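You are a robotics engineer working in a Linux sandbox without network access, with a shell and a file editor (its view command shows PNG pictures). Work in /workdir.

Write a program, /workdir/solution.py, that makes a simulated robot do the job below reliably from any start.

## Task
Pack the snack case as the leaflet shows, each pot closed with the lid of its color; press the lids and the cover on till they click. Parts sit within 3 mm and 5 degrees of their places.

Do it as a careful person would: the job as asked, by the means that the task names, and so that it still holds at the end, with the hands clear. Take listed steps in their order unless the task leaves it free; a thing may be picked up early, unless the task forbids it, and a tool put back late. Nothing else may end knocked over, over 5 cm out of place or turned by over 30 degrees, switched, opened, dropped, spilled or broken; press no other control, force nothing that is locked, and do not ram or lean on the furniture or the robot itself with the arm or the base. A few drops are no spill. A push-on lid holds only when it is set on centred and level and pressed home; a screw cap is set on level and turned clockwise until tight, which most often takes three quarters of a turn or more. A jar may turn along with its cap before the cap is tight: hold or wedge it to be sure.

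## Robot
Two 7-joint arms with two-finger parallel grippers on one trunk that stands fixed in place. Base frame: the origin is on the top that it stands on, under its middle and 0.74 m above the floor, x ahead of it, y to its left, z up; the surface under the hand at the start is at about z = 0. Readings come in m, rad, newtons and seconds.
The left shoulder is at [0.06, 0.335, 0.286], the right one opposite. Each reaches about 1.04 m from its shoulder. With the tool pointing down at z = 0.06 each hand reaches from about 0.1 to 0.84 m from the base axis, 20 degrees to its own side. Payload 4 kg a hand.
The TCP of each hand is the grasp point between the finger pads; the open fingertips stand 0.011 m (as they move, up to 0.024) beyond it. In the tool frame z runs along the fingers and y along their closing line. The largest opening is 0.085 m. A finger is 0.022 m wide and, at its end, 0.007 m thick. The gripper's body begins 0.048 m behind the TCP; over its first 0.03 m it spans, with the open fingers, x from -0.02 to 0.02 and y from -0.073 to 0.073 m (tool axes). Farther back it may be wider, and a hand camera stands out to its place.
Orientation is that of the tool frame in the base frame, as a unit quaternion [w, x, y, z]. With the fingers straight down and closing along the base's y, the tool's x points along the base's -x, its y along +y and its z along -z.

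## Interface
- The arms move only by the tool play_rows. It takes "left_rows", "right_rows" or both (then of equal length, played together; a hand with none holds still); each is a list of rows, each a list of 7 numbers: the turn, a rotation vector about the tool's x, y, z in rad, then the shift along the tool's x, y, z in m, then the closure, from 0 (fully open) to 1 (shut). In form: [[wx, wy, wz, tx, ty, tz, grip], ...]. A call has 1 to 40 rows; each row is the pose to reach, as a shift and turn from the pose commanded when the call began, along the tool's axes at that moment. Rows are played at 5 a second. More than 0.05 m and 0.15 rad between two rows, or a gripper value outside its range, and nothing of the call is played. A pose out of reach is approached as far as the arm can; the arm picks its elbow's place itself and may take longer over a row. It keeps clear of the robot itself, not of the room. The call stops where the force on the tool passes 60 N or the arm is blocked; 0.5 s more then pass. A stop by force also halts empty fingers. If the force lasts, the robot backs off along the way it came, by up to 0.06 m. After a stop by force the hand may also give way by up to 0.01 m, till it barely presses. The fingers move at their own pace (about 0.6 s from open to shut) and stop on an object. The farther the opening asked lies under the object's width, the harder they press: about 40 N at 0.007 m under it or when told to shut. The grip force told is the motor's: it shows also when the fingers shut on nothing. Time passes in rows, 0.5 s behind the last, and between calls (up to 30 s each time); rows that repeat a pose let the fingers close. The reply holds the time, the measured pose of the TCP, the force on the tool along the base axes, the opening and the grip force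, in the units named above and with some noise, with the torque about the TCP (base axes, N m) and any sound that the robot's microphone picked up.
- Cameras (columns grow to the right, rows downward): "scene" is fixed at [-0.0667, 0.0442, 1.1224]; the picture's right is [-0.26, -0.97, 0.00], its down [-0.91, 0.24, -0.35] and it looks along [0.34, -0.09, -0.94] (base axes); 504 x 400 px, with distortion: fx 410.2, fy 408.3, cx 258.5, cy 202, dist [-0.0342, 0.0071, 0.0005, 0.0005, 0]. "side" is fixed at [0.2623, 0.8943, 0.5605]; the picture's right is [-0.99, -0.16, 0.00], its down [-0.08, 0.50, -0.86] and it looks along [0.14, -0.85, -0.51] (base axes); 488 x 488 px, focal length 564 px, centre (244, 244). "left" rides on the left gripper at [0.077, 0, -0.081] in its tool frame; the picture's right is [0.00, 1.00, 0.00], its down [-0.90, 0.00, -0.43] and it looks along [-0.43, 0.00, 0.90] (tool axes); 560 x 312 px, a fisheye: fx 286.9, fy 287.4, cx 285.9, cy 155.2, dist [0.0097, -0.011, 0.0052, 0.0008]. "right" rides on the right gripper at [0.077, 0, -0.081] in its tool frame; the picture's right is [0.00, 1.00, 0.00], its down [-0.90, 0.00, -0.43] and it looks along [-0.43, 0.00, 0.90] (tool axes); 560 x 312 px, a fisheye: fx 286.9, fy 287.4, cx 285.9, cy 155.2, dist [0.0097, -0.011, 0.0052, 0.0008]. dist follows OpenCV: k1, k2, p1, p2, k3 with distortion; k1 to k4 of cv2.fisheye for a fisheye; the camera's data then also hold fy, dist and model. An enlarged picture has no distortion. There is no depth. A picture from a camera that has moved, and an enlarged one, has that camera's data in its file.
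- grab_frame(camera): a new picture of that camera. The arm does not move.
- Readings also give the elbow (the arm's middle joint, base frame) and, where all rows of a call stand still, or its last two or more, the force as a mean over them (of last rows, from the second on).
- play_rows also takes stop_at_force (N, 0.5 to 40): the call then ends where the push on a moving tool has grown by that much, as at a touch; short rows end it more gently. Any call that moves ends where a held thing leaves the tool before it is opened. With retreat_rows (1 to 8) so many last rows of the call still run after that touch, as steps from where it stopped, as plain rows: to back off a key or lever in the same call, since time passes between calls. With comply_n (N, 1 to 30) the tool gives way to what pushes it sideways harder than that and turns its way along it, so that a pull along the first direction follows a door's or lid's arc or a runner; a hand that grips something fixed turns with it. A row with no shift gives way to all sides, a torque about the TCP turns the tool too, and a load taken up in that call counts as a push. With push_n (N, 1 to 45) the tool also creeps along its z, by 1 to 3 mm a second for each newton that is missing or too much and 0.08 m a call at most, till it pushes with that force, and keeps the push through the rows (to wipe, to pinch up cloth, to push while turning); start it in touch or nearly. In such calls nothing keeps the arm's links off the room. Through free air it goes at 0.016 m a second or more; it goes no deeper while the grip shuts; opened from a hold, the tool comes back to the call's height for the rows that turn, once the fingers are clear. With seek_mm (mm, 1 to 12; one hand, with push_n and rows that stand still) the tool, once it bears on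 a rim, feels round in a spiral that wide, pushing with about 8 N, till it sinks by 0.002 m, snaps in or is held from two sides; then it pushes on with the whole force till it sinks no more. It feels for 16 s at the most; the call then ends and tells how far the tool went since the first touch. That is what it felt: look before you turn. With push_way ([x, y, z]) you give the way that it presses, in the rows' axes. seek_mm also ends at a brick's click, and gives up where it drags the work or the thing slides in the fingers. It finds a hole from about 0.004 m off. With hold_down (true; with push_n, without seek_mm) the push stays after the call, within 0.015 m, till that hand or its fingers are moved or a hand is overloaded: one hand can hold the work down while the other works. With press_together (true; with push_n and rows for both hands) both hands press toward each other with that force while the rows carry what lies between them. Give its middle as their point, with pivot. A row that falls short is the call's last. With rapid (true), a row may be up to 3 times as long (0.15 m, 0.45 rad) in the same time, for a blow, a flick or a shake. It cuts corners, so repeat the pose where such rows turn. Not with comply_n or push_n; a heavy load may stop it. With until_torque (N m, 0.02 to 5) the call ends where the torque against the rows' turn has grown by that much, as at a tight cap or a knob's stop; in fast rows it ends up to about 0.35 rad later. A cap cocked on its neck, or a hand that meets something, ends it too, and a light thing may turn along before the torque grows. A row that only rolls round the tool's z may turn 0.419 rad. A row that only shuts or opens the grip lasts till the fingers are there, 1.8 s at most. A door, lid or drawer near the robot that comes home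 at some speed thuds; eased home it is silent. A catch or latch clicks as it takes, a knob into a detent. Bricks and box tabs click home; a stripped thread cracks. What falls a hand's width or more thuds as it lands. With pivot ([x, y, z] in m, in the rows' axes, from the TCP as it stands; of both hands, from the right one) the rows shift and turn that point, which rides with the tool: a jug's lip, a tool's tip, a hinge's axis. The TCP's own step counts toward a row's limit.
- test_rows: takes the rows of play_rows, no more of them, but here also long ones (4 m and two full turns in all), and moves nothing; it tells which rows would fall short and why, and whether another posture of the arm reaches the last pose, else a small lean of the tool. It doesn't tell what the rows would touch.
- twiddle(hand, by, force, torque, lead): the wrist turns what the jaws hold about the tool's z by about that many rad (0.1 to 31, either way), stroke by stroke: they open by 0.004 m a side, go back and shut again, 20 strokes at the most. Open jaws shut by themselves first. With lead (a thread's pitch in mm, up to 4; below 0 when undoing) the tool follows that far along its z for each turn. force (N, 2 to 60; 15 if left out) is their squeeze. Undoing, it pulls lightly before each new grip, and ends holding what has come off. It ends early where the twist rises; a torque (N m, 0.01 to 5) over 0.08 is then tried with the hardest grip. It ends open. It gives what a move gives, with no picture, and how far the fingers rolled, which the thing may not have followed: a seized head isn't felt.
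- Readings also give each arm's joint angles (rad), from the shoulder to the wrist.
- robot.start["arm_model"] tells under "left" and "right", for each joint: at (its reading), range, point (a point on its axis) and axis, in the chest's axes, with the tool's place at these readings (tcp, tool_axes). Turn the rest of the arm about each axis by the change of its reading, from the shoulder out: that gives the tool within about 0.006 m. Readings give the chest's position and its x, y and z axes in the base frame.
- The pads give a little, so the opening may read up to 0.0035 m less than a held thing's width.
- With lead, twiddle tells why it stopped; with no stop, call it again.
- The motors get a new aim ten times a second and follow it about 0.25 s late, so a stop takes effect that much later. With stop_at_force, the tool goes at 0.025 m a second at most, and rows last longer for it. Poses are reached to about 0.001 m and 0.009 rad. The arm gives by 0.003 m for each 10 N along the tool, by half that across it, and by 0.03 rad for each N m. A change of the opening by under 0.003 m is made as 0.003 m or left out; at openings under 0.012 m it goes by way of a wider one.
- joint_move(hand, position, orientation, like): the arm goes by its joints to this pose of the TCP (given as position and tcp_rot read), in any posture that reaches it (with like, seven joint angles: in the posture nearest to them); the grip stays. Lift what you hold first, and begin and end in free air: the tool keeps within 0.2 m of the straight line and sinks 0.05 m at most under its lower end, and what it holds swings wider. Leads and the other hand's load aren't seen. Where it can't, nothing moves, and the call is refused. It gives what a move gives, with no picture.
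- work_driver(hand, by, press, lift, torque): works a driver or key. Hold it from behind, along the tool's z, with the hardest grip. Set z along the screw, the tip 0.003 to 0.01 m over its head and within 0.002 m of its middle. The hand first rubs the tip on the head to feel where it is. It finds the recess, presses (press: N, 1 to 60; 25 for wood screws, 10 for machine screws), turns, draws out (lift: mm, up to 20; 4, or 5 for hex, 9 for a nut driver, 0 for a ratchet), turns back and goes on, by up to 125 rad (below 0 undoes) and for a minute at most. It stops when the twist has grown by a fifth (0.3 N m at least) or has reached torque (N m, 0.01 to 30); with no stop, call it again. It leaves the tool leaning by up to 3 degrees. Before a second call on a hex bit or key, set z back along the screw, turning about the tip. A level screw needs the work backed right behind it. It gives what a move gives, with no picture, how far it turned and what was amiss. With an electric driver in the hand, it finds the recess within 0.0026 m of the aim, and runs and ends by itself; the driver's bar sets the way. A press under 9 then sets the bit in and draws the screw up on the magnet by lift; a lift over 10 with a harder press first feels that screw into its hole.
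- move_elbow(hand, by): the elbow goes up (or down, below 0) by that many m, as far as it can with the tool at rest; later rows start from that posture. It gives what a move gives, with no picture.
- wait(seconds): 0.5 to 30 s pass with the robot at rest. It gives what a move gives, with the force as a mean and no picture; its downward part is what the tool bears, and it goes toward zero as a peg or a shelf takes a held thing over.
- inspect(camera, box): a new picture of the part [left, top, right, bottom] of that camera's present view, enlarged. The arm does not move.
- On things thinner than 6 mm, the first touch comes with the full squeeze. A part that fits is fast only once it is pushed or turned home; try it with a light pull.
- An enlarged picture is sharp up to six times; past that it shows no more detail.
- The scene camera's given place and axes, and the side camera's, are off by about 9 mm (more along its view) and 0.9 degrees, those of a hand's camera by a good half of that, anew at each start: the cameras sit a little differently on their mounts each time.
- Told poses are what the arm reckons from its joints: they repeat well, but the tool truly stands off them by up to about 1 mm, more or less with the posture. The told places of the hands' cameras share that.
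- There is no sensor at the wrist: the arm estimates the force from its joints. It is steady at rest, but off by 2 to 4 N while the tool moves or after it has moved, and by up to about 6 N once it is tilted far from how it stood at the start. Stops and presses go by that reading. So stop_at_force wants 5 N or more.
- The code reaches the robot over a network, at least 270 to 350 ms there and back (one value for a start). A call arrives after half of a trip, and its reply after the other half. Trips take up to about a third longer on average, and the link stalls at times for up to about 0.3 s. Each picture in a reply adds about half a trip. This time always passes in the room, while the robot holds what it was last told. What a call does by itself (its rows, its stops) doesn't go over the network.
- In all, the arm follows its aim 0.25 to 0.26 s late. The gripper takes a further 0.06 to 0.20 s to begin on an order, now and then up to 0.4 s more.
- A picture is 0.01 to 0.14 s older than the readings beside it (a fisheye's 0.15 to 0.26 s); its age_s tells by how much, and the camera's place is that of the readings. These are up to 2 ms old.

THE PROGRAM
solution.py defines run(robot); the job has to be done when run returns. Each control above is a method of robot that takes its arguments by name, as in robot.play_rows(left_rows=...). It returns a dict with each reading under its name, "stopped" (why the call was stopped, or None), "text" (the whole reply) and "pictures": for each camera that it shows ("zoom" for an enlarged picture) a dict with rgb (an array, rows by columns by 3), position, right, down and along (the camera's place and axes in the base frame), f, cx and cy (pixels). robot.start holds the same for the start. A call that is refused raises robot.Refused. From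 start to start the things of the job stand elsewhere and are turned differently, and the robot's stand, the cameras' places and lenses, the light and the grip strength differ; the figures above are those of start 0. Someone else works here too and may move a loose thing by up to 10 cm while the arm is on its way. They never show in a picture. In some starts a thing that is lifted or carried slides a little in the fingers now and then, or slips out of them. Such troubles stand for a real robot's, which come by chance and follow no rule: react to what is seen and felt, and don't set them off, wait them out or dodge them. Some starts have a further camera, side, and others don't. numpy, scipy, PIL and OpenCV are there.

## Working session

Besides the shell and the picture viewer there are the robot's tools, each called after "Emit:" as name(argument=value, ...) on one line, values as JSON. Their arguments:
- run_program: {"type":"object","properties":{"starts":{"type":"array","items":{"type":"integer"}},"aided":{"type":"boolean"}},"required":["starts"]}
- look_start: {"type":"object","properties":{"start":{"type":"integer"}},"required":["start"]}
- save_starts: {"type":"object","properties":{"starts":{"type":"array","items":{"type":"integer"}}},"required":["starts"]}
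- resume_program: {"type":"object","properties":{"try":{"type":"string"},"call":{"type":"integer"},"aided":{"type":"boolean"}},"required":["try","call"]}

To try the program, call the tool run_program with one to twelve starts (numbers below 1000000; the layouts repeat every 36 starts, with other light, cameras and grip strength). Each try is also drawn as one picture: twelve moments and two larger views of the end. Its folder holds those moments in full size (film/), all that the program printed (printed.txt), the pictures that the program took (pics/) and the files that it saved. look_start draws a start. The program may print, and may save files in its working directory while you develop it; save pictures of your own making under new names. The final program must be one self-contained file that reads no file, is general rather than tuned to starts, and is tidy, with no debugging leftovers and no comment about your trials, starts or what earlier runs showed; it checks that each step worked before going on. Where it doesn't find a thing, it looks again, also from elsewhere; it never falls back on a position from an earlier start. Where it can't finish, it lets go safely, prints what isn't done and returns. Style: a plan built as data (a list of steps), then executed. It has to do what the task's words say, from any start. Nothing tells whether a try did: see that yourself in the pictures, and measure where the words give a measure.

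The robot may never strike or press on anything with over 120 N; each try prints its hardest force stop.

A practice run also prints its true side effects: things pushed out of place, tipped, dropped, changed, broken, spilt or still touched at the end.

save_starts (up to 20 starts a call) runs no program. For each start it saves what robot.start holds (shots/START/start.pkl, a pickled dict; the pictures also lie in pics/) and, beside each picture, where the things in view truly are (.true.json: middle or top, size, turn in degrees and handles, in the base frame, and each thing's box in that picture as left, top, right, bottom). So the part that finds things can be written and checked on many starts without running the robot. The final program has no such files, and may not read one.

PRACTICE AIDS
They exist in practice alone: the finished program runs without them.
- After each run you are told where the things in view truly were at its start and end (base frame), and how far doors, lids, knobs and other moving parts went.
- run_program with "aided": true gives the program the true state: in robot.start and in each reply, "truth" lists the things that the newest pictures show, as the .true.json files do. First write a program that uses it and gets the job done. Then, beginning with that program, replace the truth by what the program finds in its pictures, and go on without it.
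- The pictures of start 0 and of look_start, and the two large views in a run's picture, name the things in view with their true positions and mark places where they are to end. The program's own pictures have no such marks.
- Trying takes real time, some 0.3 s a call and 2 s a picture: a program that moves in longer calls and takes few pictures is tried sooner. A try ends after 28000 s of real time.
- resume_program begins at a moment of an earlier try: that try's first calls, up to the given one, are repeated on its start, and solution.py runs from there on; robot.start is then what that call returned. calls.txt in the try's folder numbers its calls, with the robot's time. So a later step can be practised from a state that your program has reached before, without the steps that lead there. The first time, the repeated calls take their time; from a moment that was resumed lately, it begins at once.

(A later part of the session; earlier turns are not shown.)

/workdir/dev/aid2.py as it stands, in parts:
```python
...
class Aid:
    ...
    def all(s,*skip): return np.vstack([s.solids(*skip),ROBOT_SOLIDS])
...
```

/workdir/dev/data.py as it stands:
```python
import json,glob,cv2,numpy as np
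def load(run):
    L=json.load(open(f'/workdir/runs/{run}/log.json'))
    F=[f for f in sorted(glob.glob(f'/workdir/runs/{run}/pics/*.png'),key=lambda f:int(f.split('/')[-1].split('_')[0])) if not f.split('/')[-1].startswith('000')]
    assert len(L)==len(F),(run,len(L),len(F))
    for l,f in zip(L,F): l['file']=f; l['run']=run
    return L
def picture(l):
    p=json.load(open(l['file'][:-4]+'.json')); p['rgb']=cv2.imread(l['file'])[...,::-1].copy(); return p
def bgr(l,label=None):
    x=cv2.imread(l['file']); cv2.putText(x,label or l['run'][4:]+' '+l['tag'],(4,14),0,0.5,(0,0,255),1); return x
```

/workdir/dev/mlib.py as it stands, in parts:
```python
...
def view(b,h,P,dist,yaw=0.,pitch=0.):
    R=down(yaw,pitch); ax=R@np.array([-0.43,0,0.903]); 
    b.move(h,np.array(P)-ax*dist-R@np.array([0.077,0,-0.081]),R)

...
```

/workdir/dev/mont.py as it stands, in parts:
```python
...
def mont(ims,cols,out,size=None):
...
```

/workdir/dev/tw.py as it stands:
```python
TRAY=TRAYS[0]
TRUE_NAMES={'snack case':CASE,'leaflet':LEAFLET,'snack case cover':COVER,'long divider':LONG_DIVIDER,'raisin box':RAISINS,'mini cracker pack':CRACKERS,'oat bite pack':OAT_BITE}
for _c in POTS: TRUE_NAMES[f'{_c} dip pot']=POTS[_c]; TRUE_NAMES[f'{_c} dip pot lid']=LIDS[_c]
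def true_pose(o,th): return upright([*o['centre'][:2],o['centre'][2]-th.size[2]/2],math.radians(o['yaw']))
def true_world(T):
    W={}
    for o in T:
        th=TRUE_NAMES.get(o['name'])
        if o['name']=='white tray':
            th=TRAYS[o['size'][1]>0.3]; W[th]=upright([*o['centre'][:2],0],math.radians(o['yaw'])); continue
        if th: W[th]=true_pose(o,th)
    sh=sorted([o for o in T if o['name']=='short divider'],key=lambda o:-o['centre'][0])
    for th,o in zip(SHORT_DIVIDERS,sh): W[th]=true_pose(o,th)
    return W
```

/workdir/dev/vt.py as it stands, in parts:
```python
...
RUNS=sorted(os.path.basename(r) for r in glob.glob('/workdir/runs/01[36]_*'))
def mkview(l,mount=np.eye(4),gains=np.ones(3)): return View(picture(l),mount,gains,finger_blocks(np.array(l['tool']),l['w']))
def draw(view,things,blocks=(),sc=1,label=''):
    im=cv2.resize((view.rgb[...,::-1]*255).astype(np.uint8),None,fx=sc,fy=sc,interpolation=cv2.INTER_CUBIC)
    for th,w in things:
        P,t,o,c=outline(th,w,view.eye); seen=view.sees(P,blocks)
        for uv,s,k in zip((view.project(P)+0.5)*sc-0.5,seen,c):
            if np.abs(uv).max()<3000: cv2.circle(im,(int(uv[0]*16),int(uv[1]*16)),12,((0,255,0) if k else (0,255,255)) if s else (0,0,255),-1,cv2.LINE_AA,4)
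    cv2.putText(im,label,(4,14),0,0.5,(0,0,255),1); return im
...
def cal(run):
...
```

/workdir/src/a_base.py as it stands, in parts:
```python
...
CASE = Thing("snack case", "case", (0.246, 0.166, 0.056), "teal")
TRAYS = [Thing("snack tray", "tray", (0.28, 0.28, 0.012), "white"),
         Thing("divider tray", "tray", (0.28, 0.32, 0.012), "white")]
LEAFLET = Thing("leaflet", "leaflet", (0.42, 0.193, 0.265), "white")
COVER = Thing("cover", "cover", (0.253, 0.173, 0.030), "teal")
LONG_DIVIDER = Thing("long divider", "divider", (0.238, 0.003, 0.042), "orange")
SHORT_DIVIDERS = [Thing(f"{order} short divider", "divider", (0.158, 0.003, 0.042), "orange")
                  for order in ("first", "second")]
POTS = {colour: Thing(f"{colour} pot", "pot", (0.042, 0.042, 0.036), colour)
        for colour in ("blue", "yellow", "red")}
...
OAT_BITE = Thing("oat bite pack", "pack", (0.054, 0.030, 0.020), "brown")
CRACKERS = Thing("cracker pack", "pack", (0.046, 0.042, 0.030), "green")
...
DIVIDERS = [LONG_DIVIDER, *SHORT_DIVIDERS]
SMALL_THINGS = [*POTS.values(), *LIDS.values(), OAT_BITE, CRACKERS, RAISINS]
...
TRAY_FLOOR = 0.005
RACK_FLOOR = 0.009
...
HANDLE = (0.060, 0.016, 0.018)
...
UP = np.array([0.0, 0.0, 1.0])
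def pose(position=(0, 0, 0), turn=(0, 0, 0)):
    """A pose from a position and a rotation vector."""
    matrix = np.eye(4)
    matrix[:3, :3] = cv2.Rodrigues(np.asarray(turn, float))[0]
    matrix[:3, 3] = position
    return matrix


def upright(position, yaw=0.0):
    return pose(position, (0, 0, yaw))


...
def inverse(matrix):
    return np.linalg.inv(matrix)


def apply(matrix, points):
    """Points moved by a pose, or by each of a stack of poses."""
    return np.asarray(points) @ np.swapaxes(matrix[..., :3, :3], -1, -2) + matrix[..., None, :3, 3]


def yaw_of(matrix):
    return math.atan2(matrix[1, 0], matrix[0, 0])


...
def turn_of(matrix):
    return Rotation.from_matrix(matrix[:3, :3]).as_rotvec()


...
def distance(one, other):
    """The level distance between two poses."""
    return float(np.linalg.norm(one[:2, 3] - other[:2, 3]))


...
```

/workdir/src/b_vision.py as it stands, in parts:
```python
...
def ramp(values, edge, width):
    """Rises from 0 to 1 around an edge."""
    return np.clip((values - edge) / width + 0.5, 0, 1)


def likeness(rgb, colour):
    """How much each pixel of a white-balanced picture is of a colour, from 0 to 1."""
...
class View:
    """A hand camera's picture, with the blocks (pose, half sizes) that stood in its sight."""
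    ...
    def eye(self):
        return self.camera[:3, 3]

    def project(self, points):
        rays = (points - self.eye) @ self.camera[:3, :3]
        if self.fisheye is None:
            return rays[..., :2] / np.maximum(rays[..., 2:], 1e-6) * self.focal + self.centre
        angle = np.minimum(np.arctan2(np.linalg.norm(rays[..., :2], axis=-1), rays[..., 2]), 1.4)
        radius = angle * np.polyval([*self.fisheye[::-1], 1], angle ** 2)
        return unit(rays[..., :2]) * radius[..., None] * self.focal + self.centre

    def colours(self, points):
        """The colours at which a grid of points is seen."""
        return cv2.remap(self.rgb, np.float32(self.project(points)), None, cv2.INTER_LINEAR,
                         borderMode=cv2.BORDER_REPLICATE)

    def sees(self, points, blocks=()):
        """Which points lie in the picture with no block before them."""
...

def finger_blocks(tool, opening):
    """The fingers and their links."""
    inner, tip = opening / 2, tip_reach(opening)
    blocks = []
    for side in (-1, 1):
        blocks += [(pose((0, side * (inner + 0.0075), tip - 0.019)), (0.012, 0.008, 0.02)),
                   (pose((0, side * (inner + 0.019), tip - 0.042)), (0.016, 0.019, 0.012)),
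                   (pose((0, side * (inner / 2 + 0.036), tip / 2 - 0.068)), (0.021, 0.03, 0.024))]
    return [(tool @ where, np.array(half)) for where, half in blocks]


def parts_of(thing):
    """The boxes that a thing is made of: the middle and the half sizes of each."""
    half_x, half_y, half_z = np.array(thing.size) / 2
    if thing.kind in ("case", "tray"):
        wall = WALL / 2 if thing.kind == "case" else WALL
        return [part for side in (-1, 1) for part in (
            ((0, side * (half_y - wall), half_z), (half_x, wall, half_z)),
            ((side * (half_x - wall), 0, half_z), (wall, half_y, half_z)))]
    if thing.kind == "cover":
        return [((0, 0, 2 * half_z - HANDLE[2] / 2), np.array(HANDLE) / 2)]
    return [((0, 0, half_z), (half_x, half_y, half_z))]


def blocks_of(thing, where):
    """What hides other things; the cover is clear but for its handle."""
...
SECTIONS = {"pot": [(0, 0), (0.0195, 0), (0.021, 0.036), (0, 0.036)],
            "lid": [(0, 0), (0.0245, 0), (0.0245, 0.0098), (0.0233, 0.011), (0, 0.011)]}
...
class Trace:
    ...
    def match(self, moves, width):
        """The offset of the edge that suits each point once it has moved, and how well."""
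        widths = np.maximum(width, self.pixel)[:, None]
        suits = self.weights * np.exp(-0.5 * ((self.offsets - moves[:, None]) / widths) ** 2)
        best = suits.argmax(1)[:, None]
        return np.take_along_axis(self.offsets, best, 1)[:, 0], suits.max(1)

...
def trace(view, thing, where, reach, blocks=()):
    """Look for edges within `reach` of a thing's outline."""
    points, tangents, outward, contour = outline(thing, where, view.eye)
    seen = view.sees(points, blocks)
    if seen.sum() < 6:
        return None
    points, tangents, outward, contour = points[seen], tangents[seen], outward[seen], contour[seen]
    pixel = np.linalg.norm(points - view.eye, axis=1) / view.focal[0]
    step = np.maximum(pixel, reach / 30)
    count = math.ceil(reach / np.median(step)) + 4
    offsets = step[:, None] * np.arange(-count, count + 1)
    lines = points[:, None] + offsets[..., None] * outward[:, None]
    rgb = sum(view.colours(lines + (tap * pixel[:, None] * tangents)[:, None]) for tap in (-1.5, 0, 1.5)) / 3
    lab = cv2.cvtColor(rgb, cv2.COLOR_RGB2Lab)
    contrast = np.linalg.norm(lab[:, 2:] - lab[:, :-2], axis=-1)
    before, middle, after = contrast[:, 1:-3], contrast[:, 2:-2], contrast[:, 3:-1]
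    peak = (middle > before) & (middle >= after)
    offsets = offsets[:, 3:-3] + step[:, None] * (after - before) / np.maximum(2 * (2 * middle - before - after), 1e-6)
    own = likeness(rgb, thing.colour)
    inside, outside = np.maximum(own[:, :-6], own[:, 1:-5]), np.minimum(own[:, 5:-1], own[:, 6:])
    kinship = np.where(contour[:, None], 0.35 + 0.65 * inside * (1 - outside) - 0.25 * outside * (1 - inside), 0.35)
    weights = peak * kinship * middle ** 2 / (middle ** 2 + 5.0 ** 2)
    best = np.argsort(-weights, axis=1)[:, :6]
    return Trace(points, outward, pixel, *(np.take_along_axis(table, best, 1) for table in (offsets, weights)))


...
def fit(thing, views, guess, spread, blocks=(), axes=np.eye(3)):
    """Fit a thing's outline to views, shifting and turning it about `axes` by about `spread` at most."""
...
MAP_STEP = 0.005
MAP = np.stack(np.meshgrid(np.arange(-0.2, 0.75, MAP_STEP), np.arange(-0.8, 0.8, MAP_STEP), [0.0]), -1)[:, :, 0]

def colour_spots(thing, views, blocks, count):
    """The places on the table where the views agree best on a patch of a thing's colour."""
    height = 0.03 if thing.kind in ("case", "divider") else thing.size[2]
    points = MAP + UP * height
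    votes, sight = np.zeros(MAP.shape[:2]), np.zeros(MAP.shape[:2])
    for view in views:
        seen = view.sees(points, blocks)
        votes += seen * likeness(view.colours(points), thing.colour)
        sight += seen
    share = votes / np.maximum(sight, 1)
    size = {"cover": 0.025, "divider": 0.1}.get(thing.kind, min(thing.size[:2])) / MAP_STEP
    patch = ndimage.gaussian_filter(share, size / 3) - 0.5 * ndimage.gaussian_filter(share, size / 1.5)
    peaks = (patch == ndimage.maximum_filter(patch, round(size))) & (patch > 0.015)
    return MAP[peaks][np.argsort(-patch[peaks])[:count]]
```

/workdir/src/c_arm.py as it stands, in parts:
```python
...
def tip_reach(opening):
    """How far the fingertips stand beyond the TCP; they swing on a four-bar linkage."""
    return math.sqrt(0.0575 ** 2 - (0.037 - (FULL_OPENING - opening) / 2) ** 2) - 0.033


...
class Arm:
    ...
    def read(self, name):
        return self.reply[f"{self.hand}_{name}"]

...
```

```bash
cd /workdir && sed -i 's|count = math.ceil(reach / np.median(step)) + 4|count = math.ceil(reach / np.median(step)) + 5|' src/b_vision.py && python3 dev/vt.py
```

```text
013_start1 l coarse [ 0.3 -1.2  0.  -0.3] 0.41 mount [-0.6  0.1 -2.4] [3.7 7.  1.9] case [ 0.1 -0.8  0.  -0.5] 0.7 per-view rms [0.1 0.6 0.7 0. ]
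013_start1 r coarse [ 2.2 -1.2  0.  -0.8] 0.48 mount [-2.5  2.1  3.5] [ 0.3  9.1 -5.8] case [ 2.  -0.4  0.  -0.4] 0.68 per-view rms [0.1 0.4 0.2 0.1]
013_start10 l coarse [-0.2 -1.   0.   0.1] 0.37 mount [-2.8 -0.3 -5.1] [5.1 4.  4.8] case [-0.6 -1.2  0.  -0.2] 0.66 per-view rms [0.1 0.8 0.4 0.1]
013_start10 r coarse [-0.9  2.2  0.  -1. ] 0.32 mount [0.1 2.7 7. ] [ 5.  -8.4  6.9] case [2.3 0.2 0.  0.1] 0.72 per-view rms [0.1 0.5 0.4 0.1]
013_start11 l coarse [-1.9 -6.7  0.  -0.3] 0.36 mount [-0.3 -3.1  6.9] [-1.5 -0.7 -1.1] case [-1.1 -0.9  0.  -0.4] 0.67 per-view rms [0.1 0.2 0.2 0.1]
013_start11 r coarse [ 2.3  3.3  0.  -0.2] 0.32 mount [ 2.3 -0.2  5.3] [ 2.2  2.7 -7.7] case [ 0.6 -0.3  0.  -0.5] 0.69 per-view rms [0.  0.3 0.2 0. ]
013_start3 l coarse [-1.9 -6.4  0.   0.5] 0.35 mount [1.3 0.4 3. ] [ 8.7  3.2 -3.4] case [-0.4 -1.4  0.  -0.2] 0.69 per-view rms [0.1 0.5 0.4 0. ]
013_start3 r coarse [-5.5 -0.1  0.   1.8] 0.25 mount [-6.3 -3.3 -5.4] [-3.8 -8.2 12.1] case [0.8 0.  0.  0.2] 0.68 per-view rms [0.1 0.4 0.3 0. ]
013_start4 l coarse [ 1.4 -7.1  0.  -0.4] 0.24 mount [-2.8 -4.2  7.5] [6.1 1.6 5.2] case [-0.5  0.3  0.  -0.5] 0.67 per-view rms [0.1 0.5 0.5 0.1]
013_start4 r coarse [-2.1  3.3  0.  -0.4] 0.34 mount [-2.7 -3.  -5.3] [8.5 1.  2.7] case [ 0.3 -0.3  0.  -0.3] 0.69 per-view rms [0.2 0.6 0.8 0.1]
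013_start5 l coarse [1.6 2.2 0.  1.3] 0.32 mount [-1.   3.3  9.8] [-3.1  1.2  3.7] case [0.4 1.6 0.  0.4] 0.69 per-view rms [0.1 0.5 0.3 0.1]
013_start5 r coarse [ 3.5 10.6  0.  -0.4] 0.32 mount [ 2.5 -8.6  1.2] [-2.9  0.1 -2.7] case [ 0.9 -1.   0.  -0.2] 0.68 per-view rms [0.1 0.2 0.3 0.1]
013_start6 l coarse [-5.8 -7.7  0.  -0.5] 0.25 mount [5.8 1.3 9.9] [ 6.8 -7.4  0.1] case [-0.3 -0.5  0.  -0.5] 0.69 per-view rms [0.1 0.8 0.6 0.1]
013_start6 r coarse [-1.6  1.9  0.   0. ] 0.27 mount [-4.   0.9 -9.5] [9.1 1.7 3.4] case [-1.7 -0.2  0.  -0.4] 0.7 per-view rms [0.1 0.9 0.1 0.1]
013_start7 l coarse [-6.6 -1.8  0.   1.2] 0.23 mount [ 6.1 -0.3  9.8] [ 4.1  2.9 -3. ] case [ 0.  -0.8  0.  -0.1] 0.71 per-view rms [0.1 0.3 0.2 0.1]
013_start7 r coarse [2.2 0.9 0.  0.2] 0.55 mount [0.  1.  1.8] [5.6 1.4 2. ] case [ 1.5 -0.4  0.   0.2] 0.72 per-view rms [0.1 0.3 0.4 0. ]
013_start8 l coarse [ 0.6 -3.   0.   0.4] 0.4 mount [0.9 0.2 1.8] [ 4.5 -7.1  5.6] case [ 0.6 -0.6  0.   0.1] 0.68 per-view rms [0.1 0.2 0.2 0. ]
013_start8 r coarse [ 4.1  7.4  0.  -0.2] 0.22 mount [ -2.2   3.5 -10.4] [ 0.5  8.9 -9.8] case [2.3 0.5 0.  0.6] 0.63 per-view rms [0.1 0.4 0.5 0.1]
013_start9 l coarse [ 2.1 -4.7  0.   0.1] 0.39 mount [-0.7 -3.1  1.5] [-2.2 -7.2  5.9] case [-1.2 -0.5  0.  -0.2] 0.72 per-view rms [0.1 0.3 0.2 0. ]
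013_start9 r coarse [-1.8 -2.   0.  -0.2] 0.29 mount [-1.4  1.4 -1. ] [-10.9   1.8  12.5] case [-0.8 -0.8  0.  -0.3] 0.69 per-view rms [0.1 0.5 0.5 0.1]
016_start1 l coarse [-0.7 -0.9  0.  -0.3] 0.42 mount [ 0.2  0.2 -2.3] [3.  4.4 0.5] case [ 0.1 -0.9  0.  -0.5] 0.7 per-view rms [0.1 0.7 0.7 0. ]
016_start1 r coarse [ 2.6 -0.5  0.  -0.4] 0.48 mount [-2.9  2.   3.5] [ 0.1  9.9 -4.7] case [ 2.1 -0.2  0.  -0.4] 0.68 per-view rms [0.1 0.6 0.2 0.1]
016_start12 l coarse [ 1.4 -1.9  0.   0.7] 0.38 mount [0.9 3.5 6.8] [ 4.7 -5.2  6.8] case [-0.5 -0.6  0.   0.3] 0.66 per-view rms [0.1 0.6 0.4 0. ]
016_start12 r coarse [-1.  -0.9  0.  -0.2] 0.42 mount [-1.7 -3.8  4.1] [-15.2  -5.3  -5.2] case [ 1.6 -1.   0.   0.3] 0.72 per-view rms [0.  0.3 0.2 0.1]
016_start13 l coarse [-2.5 -8.2  0.   0. ] 0.3 mount [ 1.1 -2.4  9. ] [ 3.2 -3.5 -7.2] case [ 0.  -1.4  0.  -0.2] 0.66 per-view rms [0.2 0.7 0.7 0.1]
016_start13 r coarse [6.6 4.  0.  0.5] 0.33 mount [ 0.4 -4.8 -3.5] [0.2 8.5 3.9] case [ 1.8 -0.3  0.   0.1] 0.63 per-view rms [0.1 0.9 0.9 0.1]
016_start3 l coarse [-1.9 -6.2  0.   0.5] 0.34 mount [1.3 0.3 2.8] [ 8.8  3.5 -3. ] case [-0.3 -1.2  0.  -0.2] 0.69 per-view rms [0.1 0.6 0.4 0. ]
016_start3 r coarse [-4.3  4.5  0.   1.1] 0.25 mount [-5.9 -3.3 -5.5] [-3.8 -9.4 10.7] case [ 0.8 -0.1  0.   0.2] 0.69 per-view rms [0.2 0.4 0.3 0.1]
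016_start4 l coarse [ 1.3 -7.2  0.  -0.5] 0.23 mount [-2.1 -3.8  7.5] [ 7.  -0.2  4.3] case [-0.5  0.3  0.  -0.5] 0.67 per-view rms [0.1 0.5 0.4 0.1]
016_start4 r coarse [-1.8  3.5  0.  -0.4] 0.34 mount [-2.4 -3.1 -5.2] [ 7.5 -0.2  0.8] case [ 0.5 -0.3  0.  -0.3] 0.69 per-view rms [0.1 0.3 0.3 0.1]
016_start6 l coarse [-5.8 -7.7  0.  -0.5] 0.25 mount [5.8 1.3 9.9] [ 6.8 -7.4  0.1] case [-0.3 -0.5  0.  -0.5] 0.69 per-view rms [0.1 0.8 0.6 0.1]
016_start6 r coarse [-2.3  4.4  0.  -0.3] 0.26 mount [-3.7  1.1 -9.5] [9.4 0.7 3.4] case [-1.9 -0.1  0.  -0.5] 0.71 per-view rms [0.1 0.9 0.1 0.1]
016_start7 l coarse [-6.6 -1.8  0.   1.2] 0.23 mount [ 6.1 -0.3  9.8] [ 4.1  2.9 -3. ] case [ 0.  -0.8  0.  -0.1] 0.71 per-view rms [0.1 0.3 0.2 0.1]
016_start7 r coarse [2.1 1.1 0.  0.2] 0.56 mount [0.  0.9 1.7] [5.2 1.4 3.2] case [ 1.5 -0.1  0.   0.1] 0.73 per-view rms [0.1 0.3 0.3 0.1]
016_start9 l coarse [ 1.9 -4.6  0.   0.3] 0.4 mount [-0.7 -2.9  1.6] [-1.5 -7.2  5.8] case [-1.1 -0.6  0.  -0.2] 0.72 per-view rms [0.  0.3 0.2 0. ]
016_start9 r coarse [-1.6 -2.1  0.  -0.1] 0.31 mount [-2.   1.3 -0.9] [-10.8   3.8  12.3] case [-0.9 -0.7  0.  -0.3] 0.7 per-view rms [0.1 0.4 0.5 0.1]
23.755849838256836
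```

```bash
cd /workdir && cat > dev/v2.py <<'E'
from vt import *
C=pickle.load(open('/workdir/dev/cal.pkl','rb'))
run='016_start7'; L=load(run); ims=[]
for i,l in enumerate(L):
    if (l['tag'] in('calib',) and i<6 and i>3) or l['tag'] in('held long divider','held red pot','held oat bite pack','down yellow lid'):
        v=mkview(l,*C[run][l['hand']]); W=true_world(l['truth']); th=[]
        if CASE in W: th=[(CASE,fit(CASE,[v],W[CASE],(0.003,0.003,0.002,0,0,0.02)).where)]
        im=draw(v,th,label=l['tag'])
        G=np.stack(np.meshgrid(np.linspace(-1.3,1.3,120),np.linspace(-.7,.7,60),[1.0]),-1).reshape(-1,3)*0.3; P=apply(v.camera,G); s=v.sees(P)
        for uv in v.project(P[~s]): cv2.circle(im,(int(uv[0]),int(uv[1])),1,(255,0,255),-1)
        ims.append(im)
mont(ims,3,'/workdir/dev/view/m.png')
# residual by edge type
R={}
for run in RUNS:
    L=load(run)
    for l in L:
        if l['tag'] in('calib','survey'):
            v=mkview(l,*C[run][l['hand']]); W=true_world(l['truth'])
            if CASE not in W: continue
            w=fit(CASE,[v],W[CASE],(0.003,0.003,0,0,0,0.02)).where; e=trace(v,CASE,w,0.003)
            if e is None: continue
            o,s=e.match(np.zeros(len(e.points)),0.001); P=apply(inverse(w),e.points)
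            for p,a,b in zip(P,o,s):
                if b>0.5: R.setdefault((l['tag'],'top' if p[2]>0.054 else 'bot' if p[2]<0.002 else 'vert','end' if abs(p[0])>0.121 else 'side'),[]).append(a)
for k in sorted(R): print(k,len(R[k]),round(1000*np.mean(R[k]),2),round(1000*np.std(R[k]),2))
E
cd dev && python3 v2.py
```

```text
('calib', 'bot', 'side') 210 0.06 0.2
('calib', 'top', 'end') 5577 -0.0 0.25
('calib', 'top', 'side') 6157 0.02 0.29
('calib', 'vert', 'end') 229 -0.04 0.25
('survey', 'bot', 'end') 964 -0.05 0.45
('survey', 'bot', 'side') 367 -0.19 0.56
('survey', 'top', 'end') 915 -0.58 0.81
('survey', 'top', 'side') 2668 -0.34 0.5
('survey', 'vert', 'end') 1156 -0.74 0.49
```

View /workdir/dev/view/m.png

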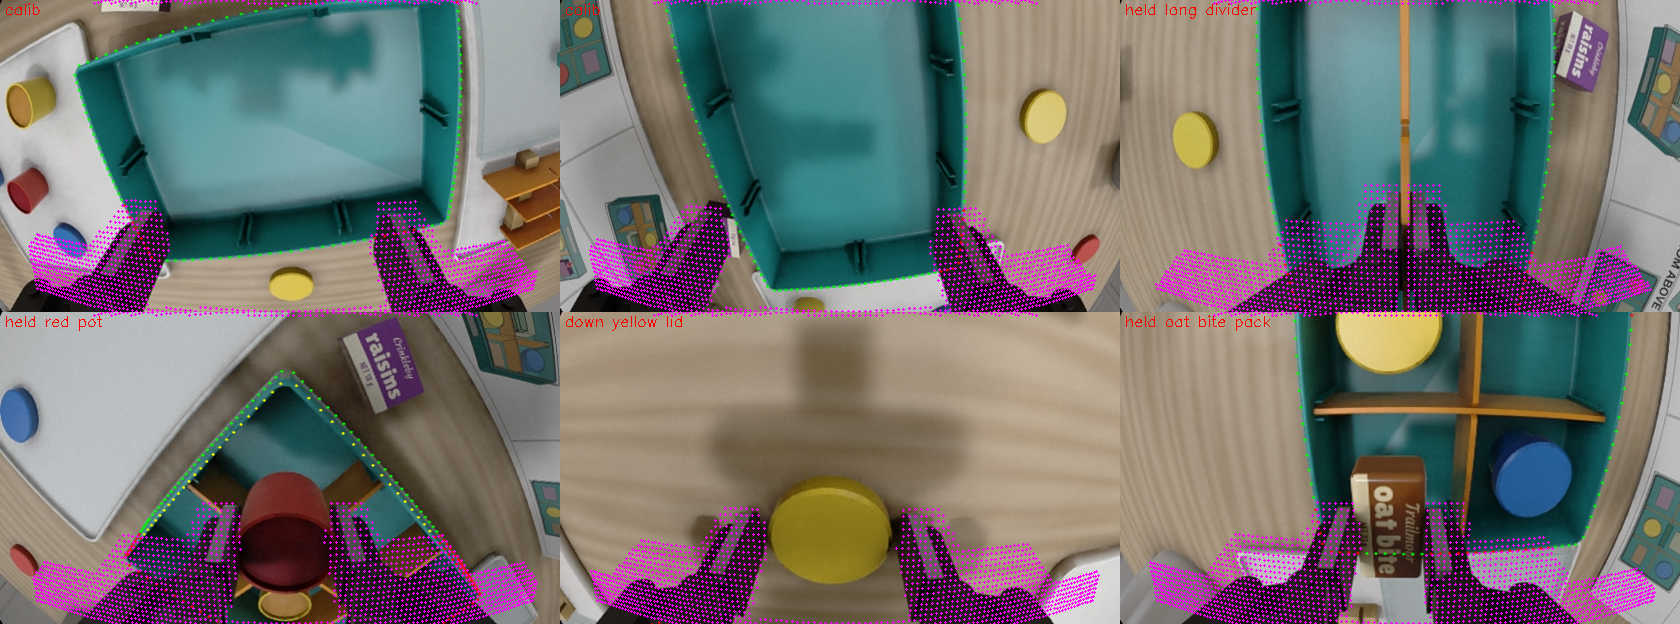

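```bash
cd /workdir && python3 - <<'E'
s=open('src/b_vision.py').read()
a=s.index('def finger_blocks'); b=s.index('def parts_of')
s=s[:a]+'''def finger_blocks(tool, opening):
    """The fingers and their links."""
    inner, tip = opening / 2, tip_reach(opening)
    links = [((inner + 0.007, tip), (inner + 0.007, tip - 0.04), 0.012, 0.0075),
             ((inner + 0.006, tip - 0.038), (0.075, -0.076), 0.013, 0.009),
             ((inner + 0.007, tip - 0.04), (0.014, -0.08), 0.019, 0.007)]
    blocks = []
    for (start, end, half_x, half_y), side in itertools.product(links, (-1, 1)):
        start, end = (np.array([0, side * y, z]) for y, z in (start, end))
        where = pose((start + end) / 2, (-math.atan2(*(end - start)[1:]), 0, 0))
        blocks.append((tool @ where, np.array([half_x, half_y, np.linalg.norm(end - start) / 2])))
    return blocks


'''+s[b:]
open('src/b_vision.py','w').write(s)
s=open('dev/vt.py').read()
s=s.replace("def mkview(l,mount=np.eye(4),gains=np.ones(3)): return View(picture(l),mount,gains,finger_blocks(np.array(l['tool']),l['w']))",
'''_c=json.load(open('/workdir/start0/pics/000_left.json'))
def _cam(p): return np.vstack([np.transpose([p[k] for k in('right','down','along','position')]),[0,0,0,1]])
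_a=math.atan2(0.43,0.903); MOUNT=np.array([[0,-math.cos(_a),-math.sin(_a),0.077],[1,0,0,0],[0,-math.sin(_a),math.cos(_a),-0.081],[0,0,0,1]])
def toolof(l): return _cam(json.load(open(l['file'][:-4]+'.json')))@inverse(MOUNT)
def mkview(l,mount=np.eye(4),gains=np.ones(3)): return View(picture(l),mount,gains,finger_blocks(toolof(l),l['w']))''')
open('dev/vt.py','w').write(s)
E
cd dev && python3 - <<'E'
from vt import *
D={}
for run in RUNS:
    for l in load(run):
        if 'hand' in l:
            e=inverse(np.array(l['tool']))@toolof(l); D.setdefault(l['tag'].split()[0]+(' zoom' if 'zoom' in l['tag'] else ''),[]).append([1000*np.linalg.norm(e[:3,3]),1000*np.linalg.norm(turn_of(e))])
for k,v in D.items(): print(k,len(v),'median',np.median(v,0),'90%',np.quantile(v,.9,axis=0),'max',np.max(v,0))
E
python3 v2.py >/dev/null
```

```text
survey 108 median [1.6 2.3] 90% [2.1 3.4] max [2.3 4.2]
calib 144 median [1.6 2. ] 90% [2.  3.1] max [2.3 4.4]
hover 233 median [1.7 2.2] 90% [2.1 3.4] max [2.5 6.6]
hover zoom 233 median [1.7 2.2] 90% [2.2 3.6] max [3.  9.9]
down 233 median [1.7 2.1] 90% [2.2 3.4] max [2.7 4.9]
lifted 230 median [1.5 2.1] 90% [1.9 3.5] max [2.8 4.8]
held 224 median [1.7 2. ] 90% [2.1 3.8] max [ 2.7 12.1]
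held zoom 224 median [1.7 2.1] 90% [2.1 4. ] max [ 2.6 11.9]
done 219 median [1.5 2.4] 90% [2.  3.6] max [2.6 8.2]
done zoom 219 median [1.4 2.6] 90% [2.  3.8] max [2.5 9.3]
lost 11 median [1.6 1.4] 90% [1.7 3.7] max [2.  4.1]
```

View /workdir/dev/view/m.png

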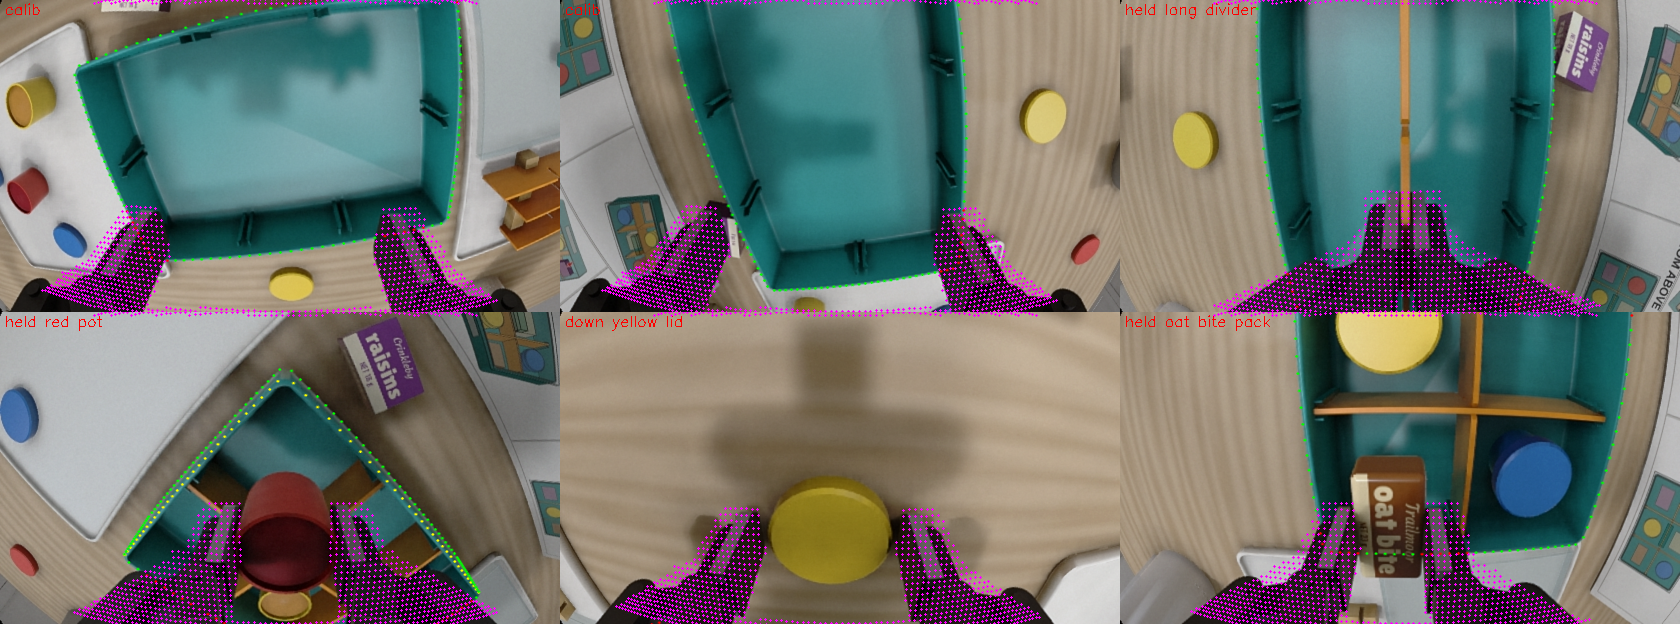

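```bash
cd /workdir && cat >> src/b_vision.py <<'E'

def ground(world, point):
    """The height of the tray or table under a point."""
    for tray in TRAYS:
        if tray in world and np.all(np.abs(apply(inverse(world[tray]), [point])[0, :2]) < np.array(tray.size[:2]) / 2):
            return TRAY_FLOOR
    return 0.0


def candidates(thing, views, world):
    """Upright poses in which the views might show a thing, the best first."""
    blocks = [block for other, where in world.items() if other is not thing and other.kind != "tray"
              for block in blocks_of(other, where)]
    reach = {"case": 0.03, "tray": 0.04, "divider": 0.055}.get(thing.kind, 0.012)
    turns = 1 if thing.kind in SECTIONS else 6 if thing.kind in ("pack", "cover") else 10
    found = []
    for spot, turn in itertools.product(colour_spots(thing, views, blocks, 3), range(turns)):
        height = RACK_FLOOR if thing.kind == "divider" else 0 if thing.kind == "tray" else ground(world, spot)
        guess = upright(spot + UP * height, turn * math.pi / turns)
        near = sorted((view for view in views if view.sees(spot[None] + UP * 0.03, blocks)[0]),
                      key=lambda view: np.linalg.norm(view.eye - spot))[:4]
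        found.append(fit(thing, near, guess, (reach, reach, 0, 0, 0, (turns > 1) * 0.6 * math.pi / turns), blocks))
    return sorted(found, key=lambda sighting: -sighting.score)

E
cd dev && cat > v3.py <<'E'
from vt import *
C=pickle.load(open('/workdir/dev/cal.pkl','rb'))
def test(run):
    L=load(run); ls=[l for l in L if l['tag'] in('survey','calib')]
    V=[mkview(l,*C[run][l['hand']]) for l in ls]; T=true_world([o for l in ls for o in l['truth']])
    T.update({k:v for k,v in true_world(ls[-5]['truth']).items() if k in SHORT_DIVIDERS}); W={}; o=run[2:3]+run[9:]; t=time.time()
    for th in [CASE,*TRAYS,COVER,LONG_DIVIDER,SHORT_DIVIDERS[0],*SMALL_THINGS]:
        c=candidates(th,V,W)
        if th not in T: o+=' |  ?'; continue
        refs=[T[k] for k in SHORT_DIVIDERS] if th in SHORT_DIVIDERS else [T[th]]
        e=lambda s:min(distance(s.where,r) for r in refs)
        good=[s for s in c if e(s)<0.006]; bad=[s for s in c if e(s)>0.012]
        o+=f" |{'*' if not good or c[0] is not good[0] else ' '}{100*good[0].score if good else 0:2.0f}/{100*bad[0].score if bad else 0:2.0f} {1000*e(good[0]) if good else 9:.0f}"
        W[th]=T[th]
    return o+f' {time.time()-t:.0f}s'
if __name__=='__main__':
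    from multiprocessing import Pool
    print('case trayL trayR cover long short potB Y R lidB Y R oat crack rais')
    for o in Pool(2).imap(test,RUNS[:10]+RUNS[11:13]): print(o)
E
OMP_NUM_THREADS=1 python3 v3.py
```

```text
case trayL trayR cover long short potB Y R lidB Y R oat crack rais
31 | 89/24 2 | 53/46 0 | 55/51 2 |* 0/17 9 |* 0/26 9 | 47/19 0 |* 0/18 9 |* 0/20 9 | 41/20 1 | 48/12 0 | 50/14 1 | 53/11 0 |* 0/25 9 |* 0/17 9 | 44/27 1 15s
310 | 86/24 2 | 54/44 1 | 53/42 2 |* 0/16 9 |* 0/25 9 | 43/17 2 |* 0/19 9 |* 0/13 9 | 39/21 0 | 45/12 1 | 42/13 1 | 44/12 1 |* 0/19 9 | 29/15 1 | 50/21 1 15s
311 | 70/29 1 | 53/42 2 | 52/44 1 |* 0/21 9 |* 0/35 9 | 51/21 1 |* 0/18 9 |* 0/16 9 | 36/18 2 | 50/ 9 2 | 38/15 1 | 43/18 0 |* 0/25 9 |* 0/21 9 | 40/23 1 14s
33 | 87/28 1 | 59/46 1 | 53/44 3 |* 0/18 9 |* 0/34 9 | 44/20 0 |* 0/15 9 |* 0/13 9 | 43/17 0 | 48/ 9 1 | 45/15 0 | 46/ 9 1 |* 0/21 9 |* 0/32 9 |*32/26 6 15s
34 | 83/34 1 | 63/50 2 | 60/50 1 | 57/16 0 | 51/42 0 | 48/13 1 |* 0/18 9 |* 0/16 9 | 41/12 2 | 54/ 8 2 | 50/13 2 | 49/18 2 |* 0/28 9 | 26/17 2 | 56/16 1 15s
35 | 86/34 2 | 55/43 1 | 51/43 0 |* 0/11 9 |* 0/34 9 | 50/22 1 | 31/14 4 |* 0/16 9 | 34/17 2 | 51/ 9 3 | 46/12 2 | 46/11 1 |* 0/28 9 | 34/24 2 | 36/21 2 14s
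36 | 81/33 0 |*49/50 2 | 61/53 2 |* 0/19 9 |* 0/36 9 | 47/18 2 |* 0/14 9 |* 0/21 9 | 43/22 2 | 51/11 2 | 51/17 1 | 49/19 2 |* 0/28 9 | 26/24 3 | 35/19 1 14s
37 | 91/37 1 | 63/41 3 | 50/47 4 |* 0/16 9 |* 0/24 9 | 46/17 1 |* 0/17 9 |* 0/14 9 | 45/21 0 | 54/11 0 | 47/11 0 | 53/12 1 | 45/22 1 | 32/15 2 | 40/14 1 15s
38 | 86/33 1 | 54/34 2 |*39/55 3 |* 0/14 9 | 43/31 4 | 36/22 3 |* 0/19 9 |* 0/13 9 | 36/20 1 | 48/ 8 2 | 45/11 1 | 43/10 1 |* 0/36 9 | 23/13 2 | 39/21 1 15s
39 | 89/38 1 | 72/44 2 |*54/55 1 |* 0/13 9 | 45/18 1 | 45/22 2 |* 0/18 9 |* 0/16 9 | 35/23 2 | 44/12 2 | 46/15 2 | 44/18 2 |* 0/22 9 |*20/21 1 |*20/30 5 14s
612 | 78/28 1 | 59/49 2 | 58/42 1 |* 0/18 9 |* 0/32 9 | 48/24 1 |* 0/15 9 |* 0/16 9 | 41/13 1 | 44/13 0 | 45/15 1 | 44/11 1 |* 0/26 9 |* 0/26 9 | 41/22 2 15s
613 | 83/29 1 | 66/37 2 |*40/53 5 |* 0/21 9 |* 0/30 9 | 44/16 1 |* 0/17 9 |* 0/14 9 | 40/16 0 | 49/12 0 | 46/13 1 | 51/10 1 |* 0/27 9 | 26/18 1 | 42/11 1 15s
```

```bash
cd /workdir/dev && cat > v4.py <<'E'
from vt import *
C=pickle.load(open('/workdir/dev/cal.pkl','rb'))
run=sys.argv[1]
L=load(run); ls=[l for l in L if l['tag'] in('survey','calib')]
V=[mkview(l,*C[run][l['hand']]) for l in ls]; T=true_world([o for l in ls for o in l['truth']]); print(C[run]['left'][1]*100)
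ims=[]
for th in (COVER,LONG_DIVIDER,POTS['blue'],POTS['yellow'],OAT_BITE,CRACKERS,TRAYS[0]):
    height = 0.03 if th.kind in ("case", "divider") else th.size[2]; P=MAP+UP*height; bl=blocks_of(CASE,T[CASE])
    S=[v.sees(P,bl) for v in V]; sh=sum(s*likeness(v.colours(P),th.colour) for s,v in zip(S,V))/np.maximum(sum(S),1)
    im=cv2.cvtColor((255*sh**.6).astype(np.uint8),cv2.COLOR_GRAY2BGR); px=lambda p:(int((p[0]+.2)/MAP_STEP),int((p[1]+.8)/MAP_STEP))
    cv2.circle(im,px(T[th][:3,3]),9,(0,255,0))
    for p in colour_spots(th,V,bl,3): cv2.circle(im,px(p),7,(0,0,255))
    cv2.putText(im,th.name,(4,14),0,0.4,(0,255,255),1); ims.append(im)
ims.append((255*sum(s[...,None]*v.colours(P) for s,v in zip(S,V))/np.maximum(sum(S),1)[...,None])[...,::-1].astype(np.uint8))
mont(ims,8,'/workdir/dev/view/m.png')
E
python3 v4.py 013_start1
```

```text
[100.9 100.3  99.2]
```

View /workdir/dev/view/m.png

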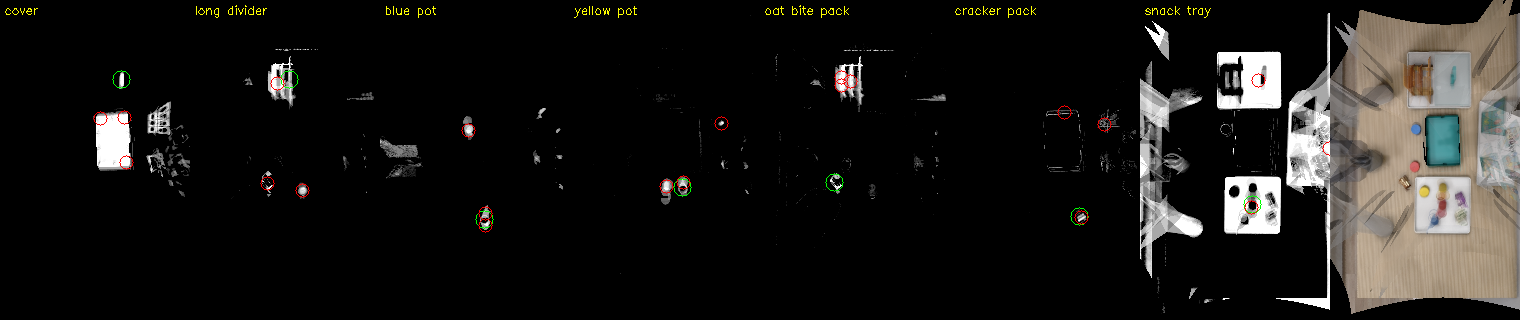

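```bash
cd /workdir && python3 - <<'E'
s=open('src/b_vision.py').read()
a=s.index('def colour_spots')
s=s[:a]+'''def outside(thing, where, points):
    """How far points lie outside a thing's footprint; below 0 within it."""
    level = upright(where[:3, 3], yaw_of(where))
    return (np.abs(apply(inverse(level), points)[..., :2]) - np.array(thing.size[:2]) / 2).max(-1)


def ground(world, point):
    """The height of the tray or table under a point."""
    on_tray = any(outside(tray, world[tray], [point])[0] < 0 for tray in TRAYS if tray in world)
    return TRAY_FLOOR if on_tray else 0.0


def blocks_in(world, *but):
    return [block for thing, where in world.items() if thing not in but and thing.kind != "tray"
            for block in blocks_of(thing, where)]


def colour_map(thing, views, world):
    """For each place on the table, how well the views agree that it has a thing's colour."""
    points = MAP + UP * {"cover": 0.028, "tray": 0.008}.get(thing.kind, 0.7 * thing.size[2] + 0.003)
    blocks = blocks_in(world, thing)
    votes, sight = np.zeros(MAP.shape[:2]), np.full(MAP.shape[:2], 1e-6)
    for view in views:
        weight = view.sees(points, blocks) / np.sum((points - view.eye) ** 2, axis=-1)
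        votes += weight * likeness(view.colours(points), thing.colour)
        sight += weight
    for other, where in world.items():
        if other is not thing and other.kind != "cover" and (other.kind == "tray") == (thing.kind == "tray"):
            margin = 0.025 if other.kind == "divider" and thing.kind != "divider" else 0.008
            votes[outside(other, where, MAP) < margin] = 0
    return votes / sight


def colour_spots(thing, views, world, area):
    """The poses within an area of the map where a patch of colour has the thing's shape, the best first."""
    share = colour_map(thing, views, world)
    half = np.maximum(HANDLE[:2] if thing.kind == "cover" else thing.size[:2], 0.012) / 2
    span = math.ceil((np.linalg.norm(half) + 0.015) / MAP_STEP)
    cells = np.stack(np.meshgrid(*[np.arange(-span, span + 1) * MAP_STEP] * 2, [0.0]), -1)[:, :, 0]
    count = 1 if thing.kind in (*SECTIONS, "pack") else round(half[0] / 0.002)
    yaws = np.arange(count) * math.pi / count - math.pi
    matches = []
    for yaw in yaws:
        beyond = (np.abs(apply(upright((0, 0, 0), -yaw), cells)[..., :2]) - half).max(-1)
        within = ramp(-beyond, 0, MAP_STEP)
        around = (beyond > MAP_STEP) & (beyond < 3 * MAP_STEP)
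        matches.append(cv2.filter2D(share, -1, within / within.sum() - 0.5 * around / around.sum(),
                                    borderType=cv2.BORDER_CONSTANT))
    best, turned = np.max(matches, axis=0) * area, yaws[np.argmax(matches, axis=0)]
    peaks = (best == ndimage.maximum_filter(best, 7)) & (best > 0.02)
    order = np.argsort(-best[peaks])[:3]
    return [upright(spot, yaw) for spot, yaw in zip(MAP[peaks][order], turned[peaks][order])]


def candidates(thing, views, world, area=True):
    """Upright poses in which the views might show a thing, the best first."""
    blocks = blocks_in(world, thing)
    turns = np.arange(6) * math.pi / 6 if thing.kind == "pack" else [0.0]
    turn_spread = 0 if thing.kind in SECTIONS else 0.3 if thing.kind in ("pack", "cover") else 0.06
    found = []
    for spot, turn in itertools.product(colour_spots(thing, views, world, area), turns):
        place = spot[:3, 3]
        height = RACK_FLOOR if thing.kind == "divider" else 0 if thing.kind == "tray" else ground(world, place)
        near = sorted((view for view in views if view.sees(place[None] + UP * 0.03, blocks)[0]),
                      key=lambda view: np.linalg.norm(view.eye - place))[:4]
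        guess = spot @ upright(UP * height, turn)
        found.append(fit(thing, near, guess, (0.02, 0.02, 0, 0, 0, turn_spread), blocks))
    return sorted(found, key=lambda sighting: -sighting.score)

'''
open('src/b_vision.py','w').write(s)
s=open('dev/v3.py').read()
s=s.replace("    for th in [CASE,*TRAYS,COVER,LONG_DIVIDER,SHORT_DIVIDERS[0],*SMALL_THINGS]:\n        c=candidates(th,V,W)\n",
"""    for th in [CASE,LEAFLET,*DIVIDERS,*TRAYS[::-1],COVER,*SMALL_THINGS]:
        if th is LEAFLET: c=[fit(th,V,upright(W[CASE][:3,3]+(0.285,0,0),-math.pi/2),(0.06,0.06,0,0,0,0.06),blocks_in(W))]; c=[fit(th,V,c[0].where,(0.015,0.015,0,0,0,0.03),blocks_in(W))]
        else: c=candidates(th,V,W,np.linalg.norm(MAP-W[LONG_DIVIDER][:3,3],axis=-1)<0.14 if th is TRAYS[1] else True)
        if c: W[th]=c[0].where
""").replace("        W[th]=T[th]\n","").replace("print('case trayL trayR cover long short","print('case leaf long s1 s2 trayR trayL cover")
open('dev/v3.py','w').write(s)
E
cd dev; OMP_NUM_THREADS=1 python3 v3.py
```

```text
case leaf long s1 s2 trayR trayL cover potB Y R lidB Y R oat crack rais
31 | 84/ 9 2 |* 0/ 0 9 | 45/42 2 | 56/ 0 1 | 55/ 0 1 | 55/ 0 2 | 52/15 1 | 53/31 1 | 42/18 1 | 40/21 2 | 41/15 1 | 47/10 0 | 50/ 0 1 | 53/ 0 0 |* 0/25 9 |* 0/20 9 | 49/ 0 2 13s
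310 | 86/12 2 | 39/ 0 6 |*36/43 1 | 48/42 2 | 55/42 2 | 52/16 2 | 54/ 7 1 | 46/21 2 | 33/19 1 | 36/14 2 | 41/22 1 | 45/11 1 | 42/ 0 1 | 44/ 0 1 | 31/23 0 | 30/16 1 | 50/13 1 13s
311 | 70/ 9 1 |* 0/46 9 | 49/35 2 | 51/17 1 | 48/19 0 | 51/ 0 1 | 52/11 2 | 63/29 1 | 33/20 3 | 39/16 1 | 36/18 2 | 50/11 2 | 38/18 1 | 43/19 0 | 46/26 2 |* 0/21 9 | 40/28 1 13s
33 | 80/ 8 1 |* 0/ 0 9 | 44/34 1 | 43/17 0 | 42/17 0 | 57/ 0 1 | 58/ 8 1 | 52/31 1 | 36/15 1 | 35/18 0 | 43/17 0 | 48/11 1 | 45/14 0 | 46/ 0 1 | 43/26 1 | 29/14 1 | 45/30 1 13s
34 | 83/11 1 | 47/ 0 5 | 49/42 0 | 58/19 1 | 51/19 1 | 62/33 1 | 62/ 5 2 | 57/21 0 | 45/17 2 | 32/20 1 | 41/19 2 | 54/11 2 | 50/10 2 | 49/ 0 2 | 41/18 2 | 25/11 2 | 56/29 1 15s
35 | 86/ 9 2 |* 0/ 0 9 | 49/34 1 | 48/13 1 | 50/ 0 1 | 52/ 0 0 | 52/11 1 | 56/25 0 | 30/11 4 | 48/16 3 | 34/16 2 | 51/14 3 | 46/14 2 | 46/18 1 | 32/30 1 | 27/16 2 | 37/ 0 2 14s
36 | 80/10 0 | 45/ 0 3 | 47/37 2 | 47/16 2 | 48/ 0 2 | 70/ 0 2 | 62/11 1 | 60/27 1 | 36/14 1 | 38/21 3 | 44/22 2 | 51/11 2 | 51/17 1 | 49/ 8 2 | 45/20 2 | 26/18 3 | 34/28 1 13s
37 | 91/12 1 |* 0/ 0 9 | 41/26 1 | 47/13 1 | 50/ 9 1 | 54/ 0 1 | 60/10 3 | 50/31 2 | 36/18 2 | 39/17 1 | 45/21 0 | 54/11 0 | 47/19 0 | 53/16 1 |* 0/21 9 | 31/13 2 | 40/17 1 13s
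38 | 86/ 9 1 | 36/ 0 4 | 34/25 2 | 44/16 2 | 36/35 3 | 42/ 0 1 | 46/ 6 3 | 44/26 1 | 35/21 3 | 35/13 2 | 36/20 1 | 48/ 8 2 | 45/28 1 | 43/10 1 | 33/21 1 | 24/12 2 | 37/22 1 13s
39 | 90/ 9 1 | 45/ 0 4 | 45/39 2 | 44/ 0 1 | 42/15 2 | 50/ 0 1 | 60/11 4 | 58/22 1 | 45/18 1 | 33/20 2 | 35/23 2 | 44/10 2 | 46/15 2 | 44/ 9 2 | 39/27 3 | 25/16 2 | 31/25 1 13s
612 | 78/ 9 1 | 45/ 0 6 | 52/45 1 | 51/19 1 | 51/20 1 | 57/ 0 1 | 59/24 2 | 55/25 1 | 35/15 3 | 34/21 1 | 41/27 1 | 44/11 0 | 45/ 4 1 | 44/ 9 1 | 38/22 1 |* 0/25 9 | 41/41 1 13s
613 | 82/ 9 1 |* 0/ 0 9 | 43/40 1 | 50/17 1 | 44/17 2 | 46/ 0 2 | 60/ 5 2 | 58/20 1 | 34/17 2 | 37/19 0 | 40/19 0 | 49/10 0 | 46/ 6 1 | 51/ 0 1 | 35/27 2 | 26/19 1 | 42/21 1 13s
```

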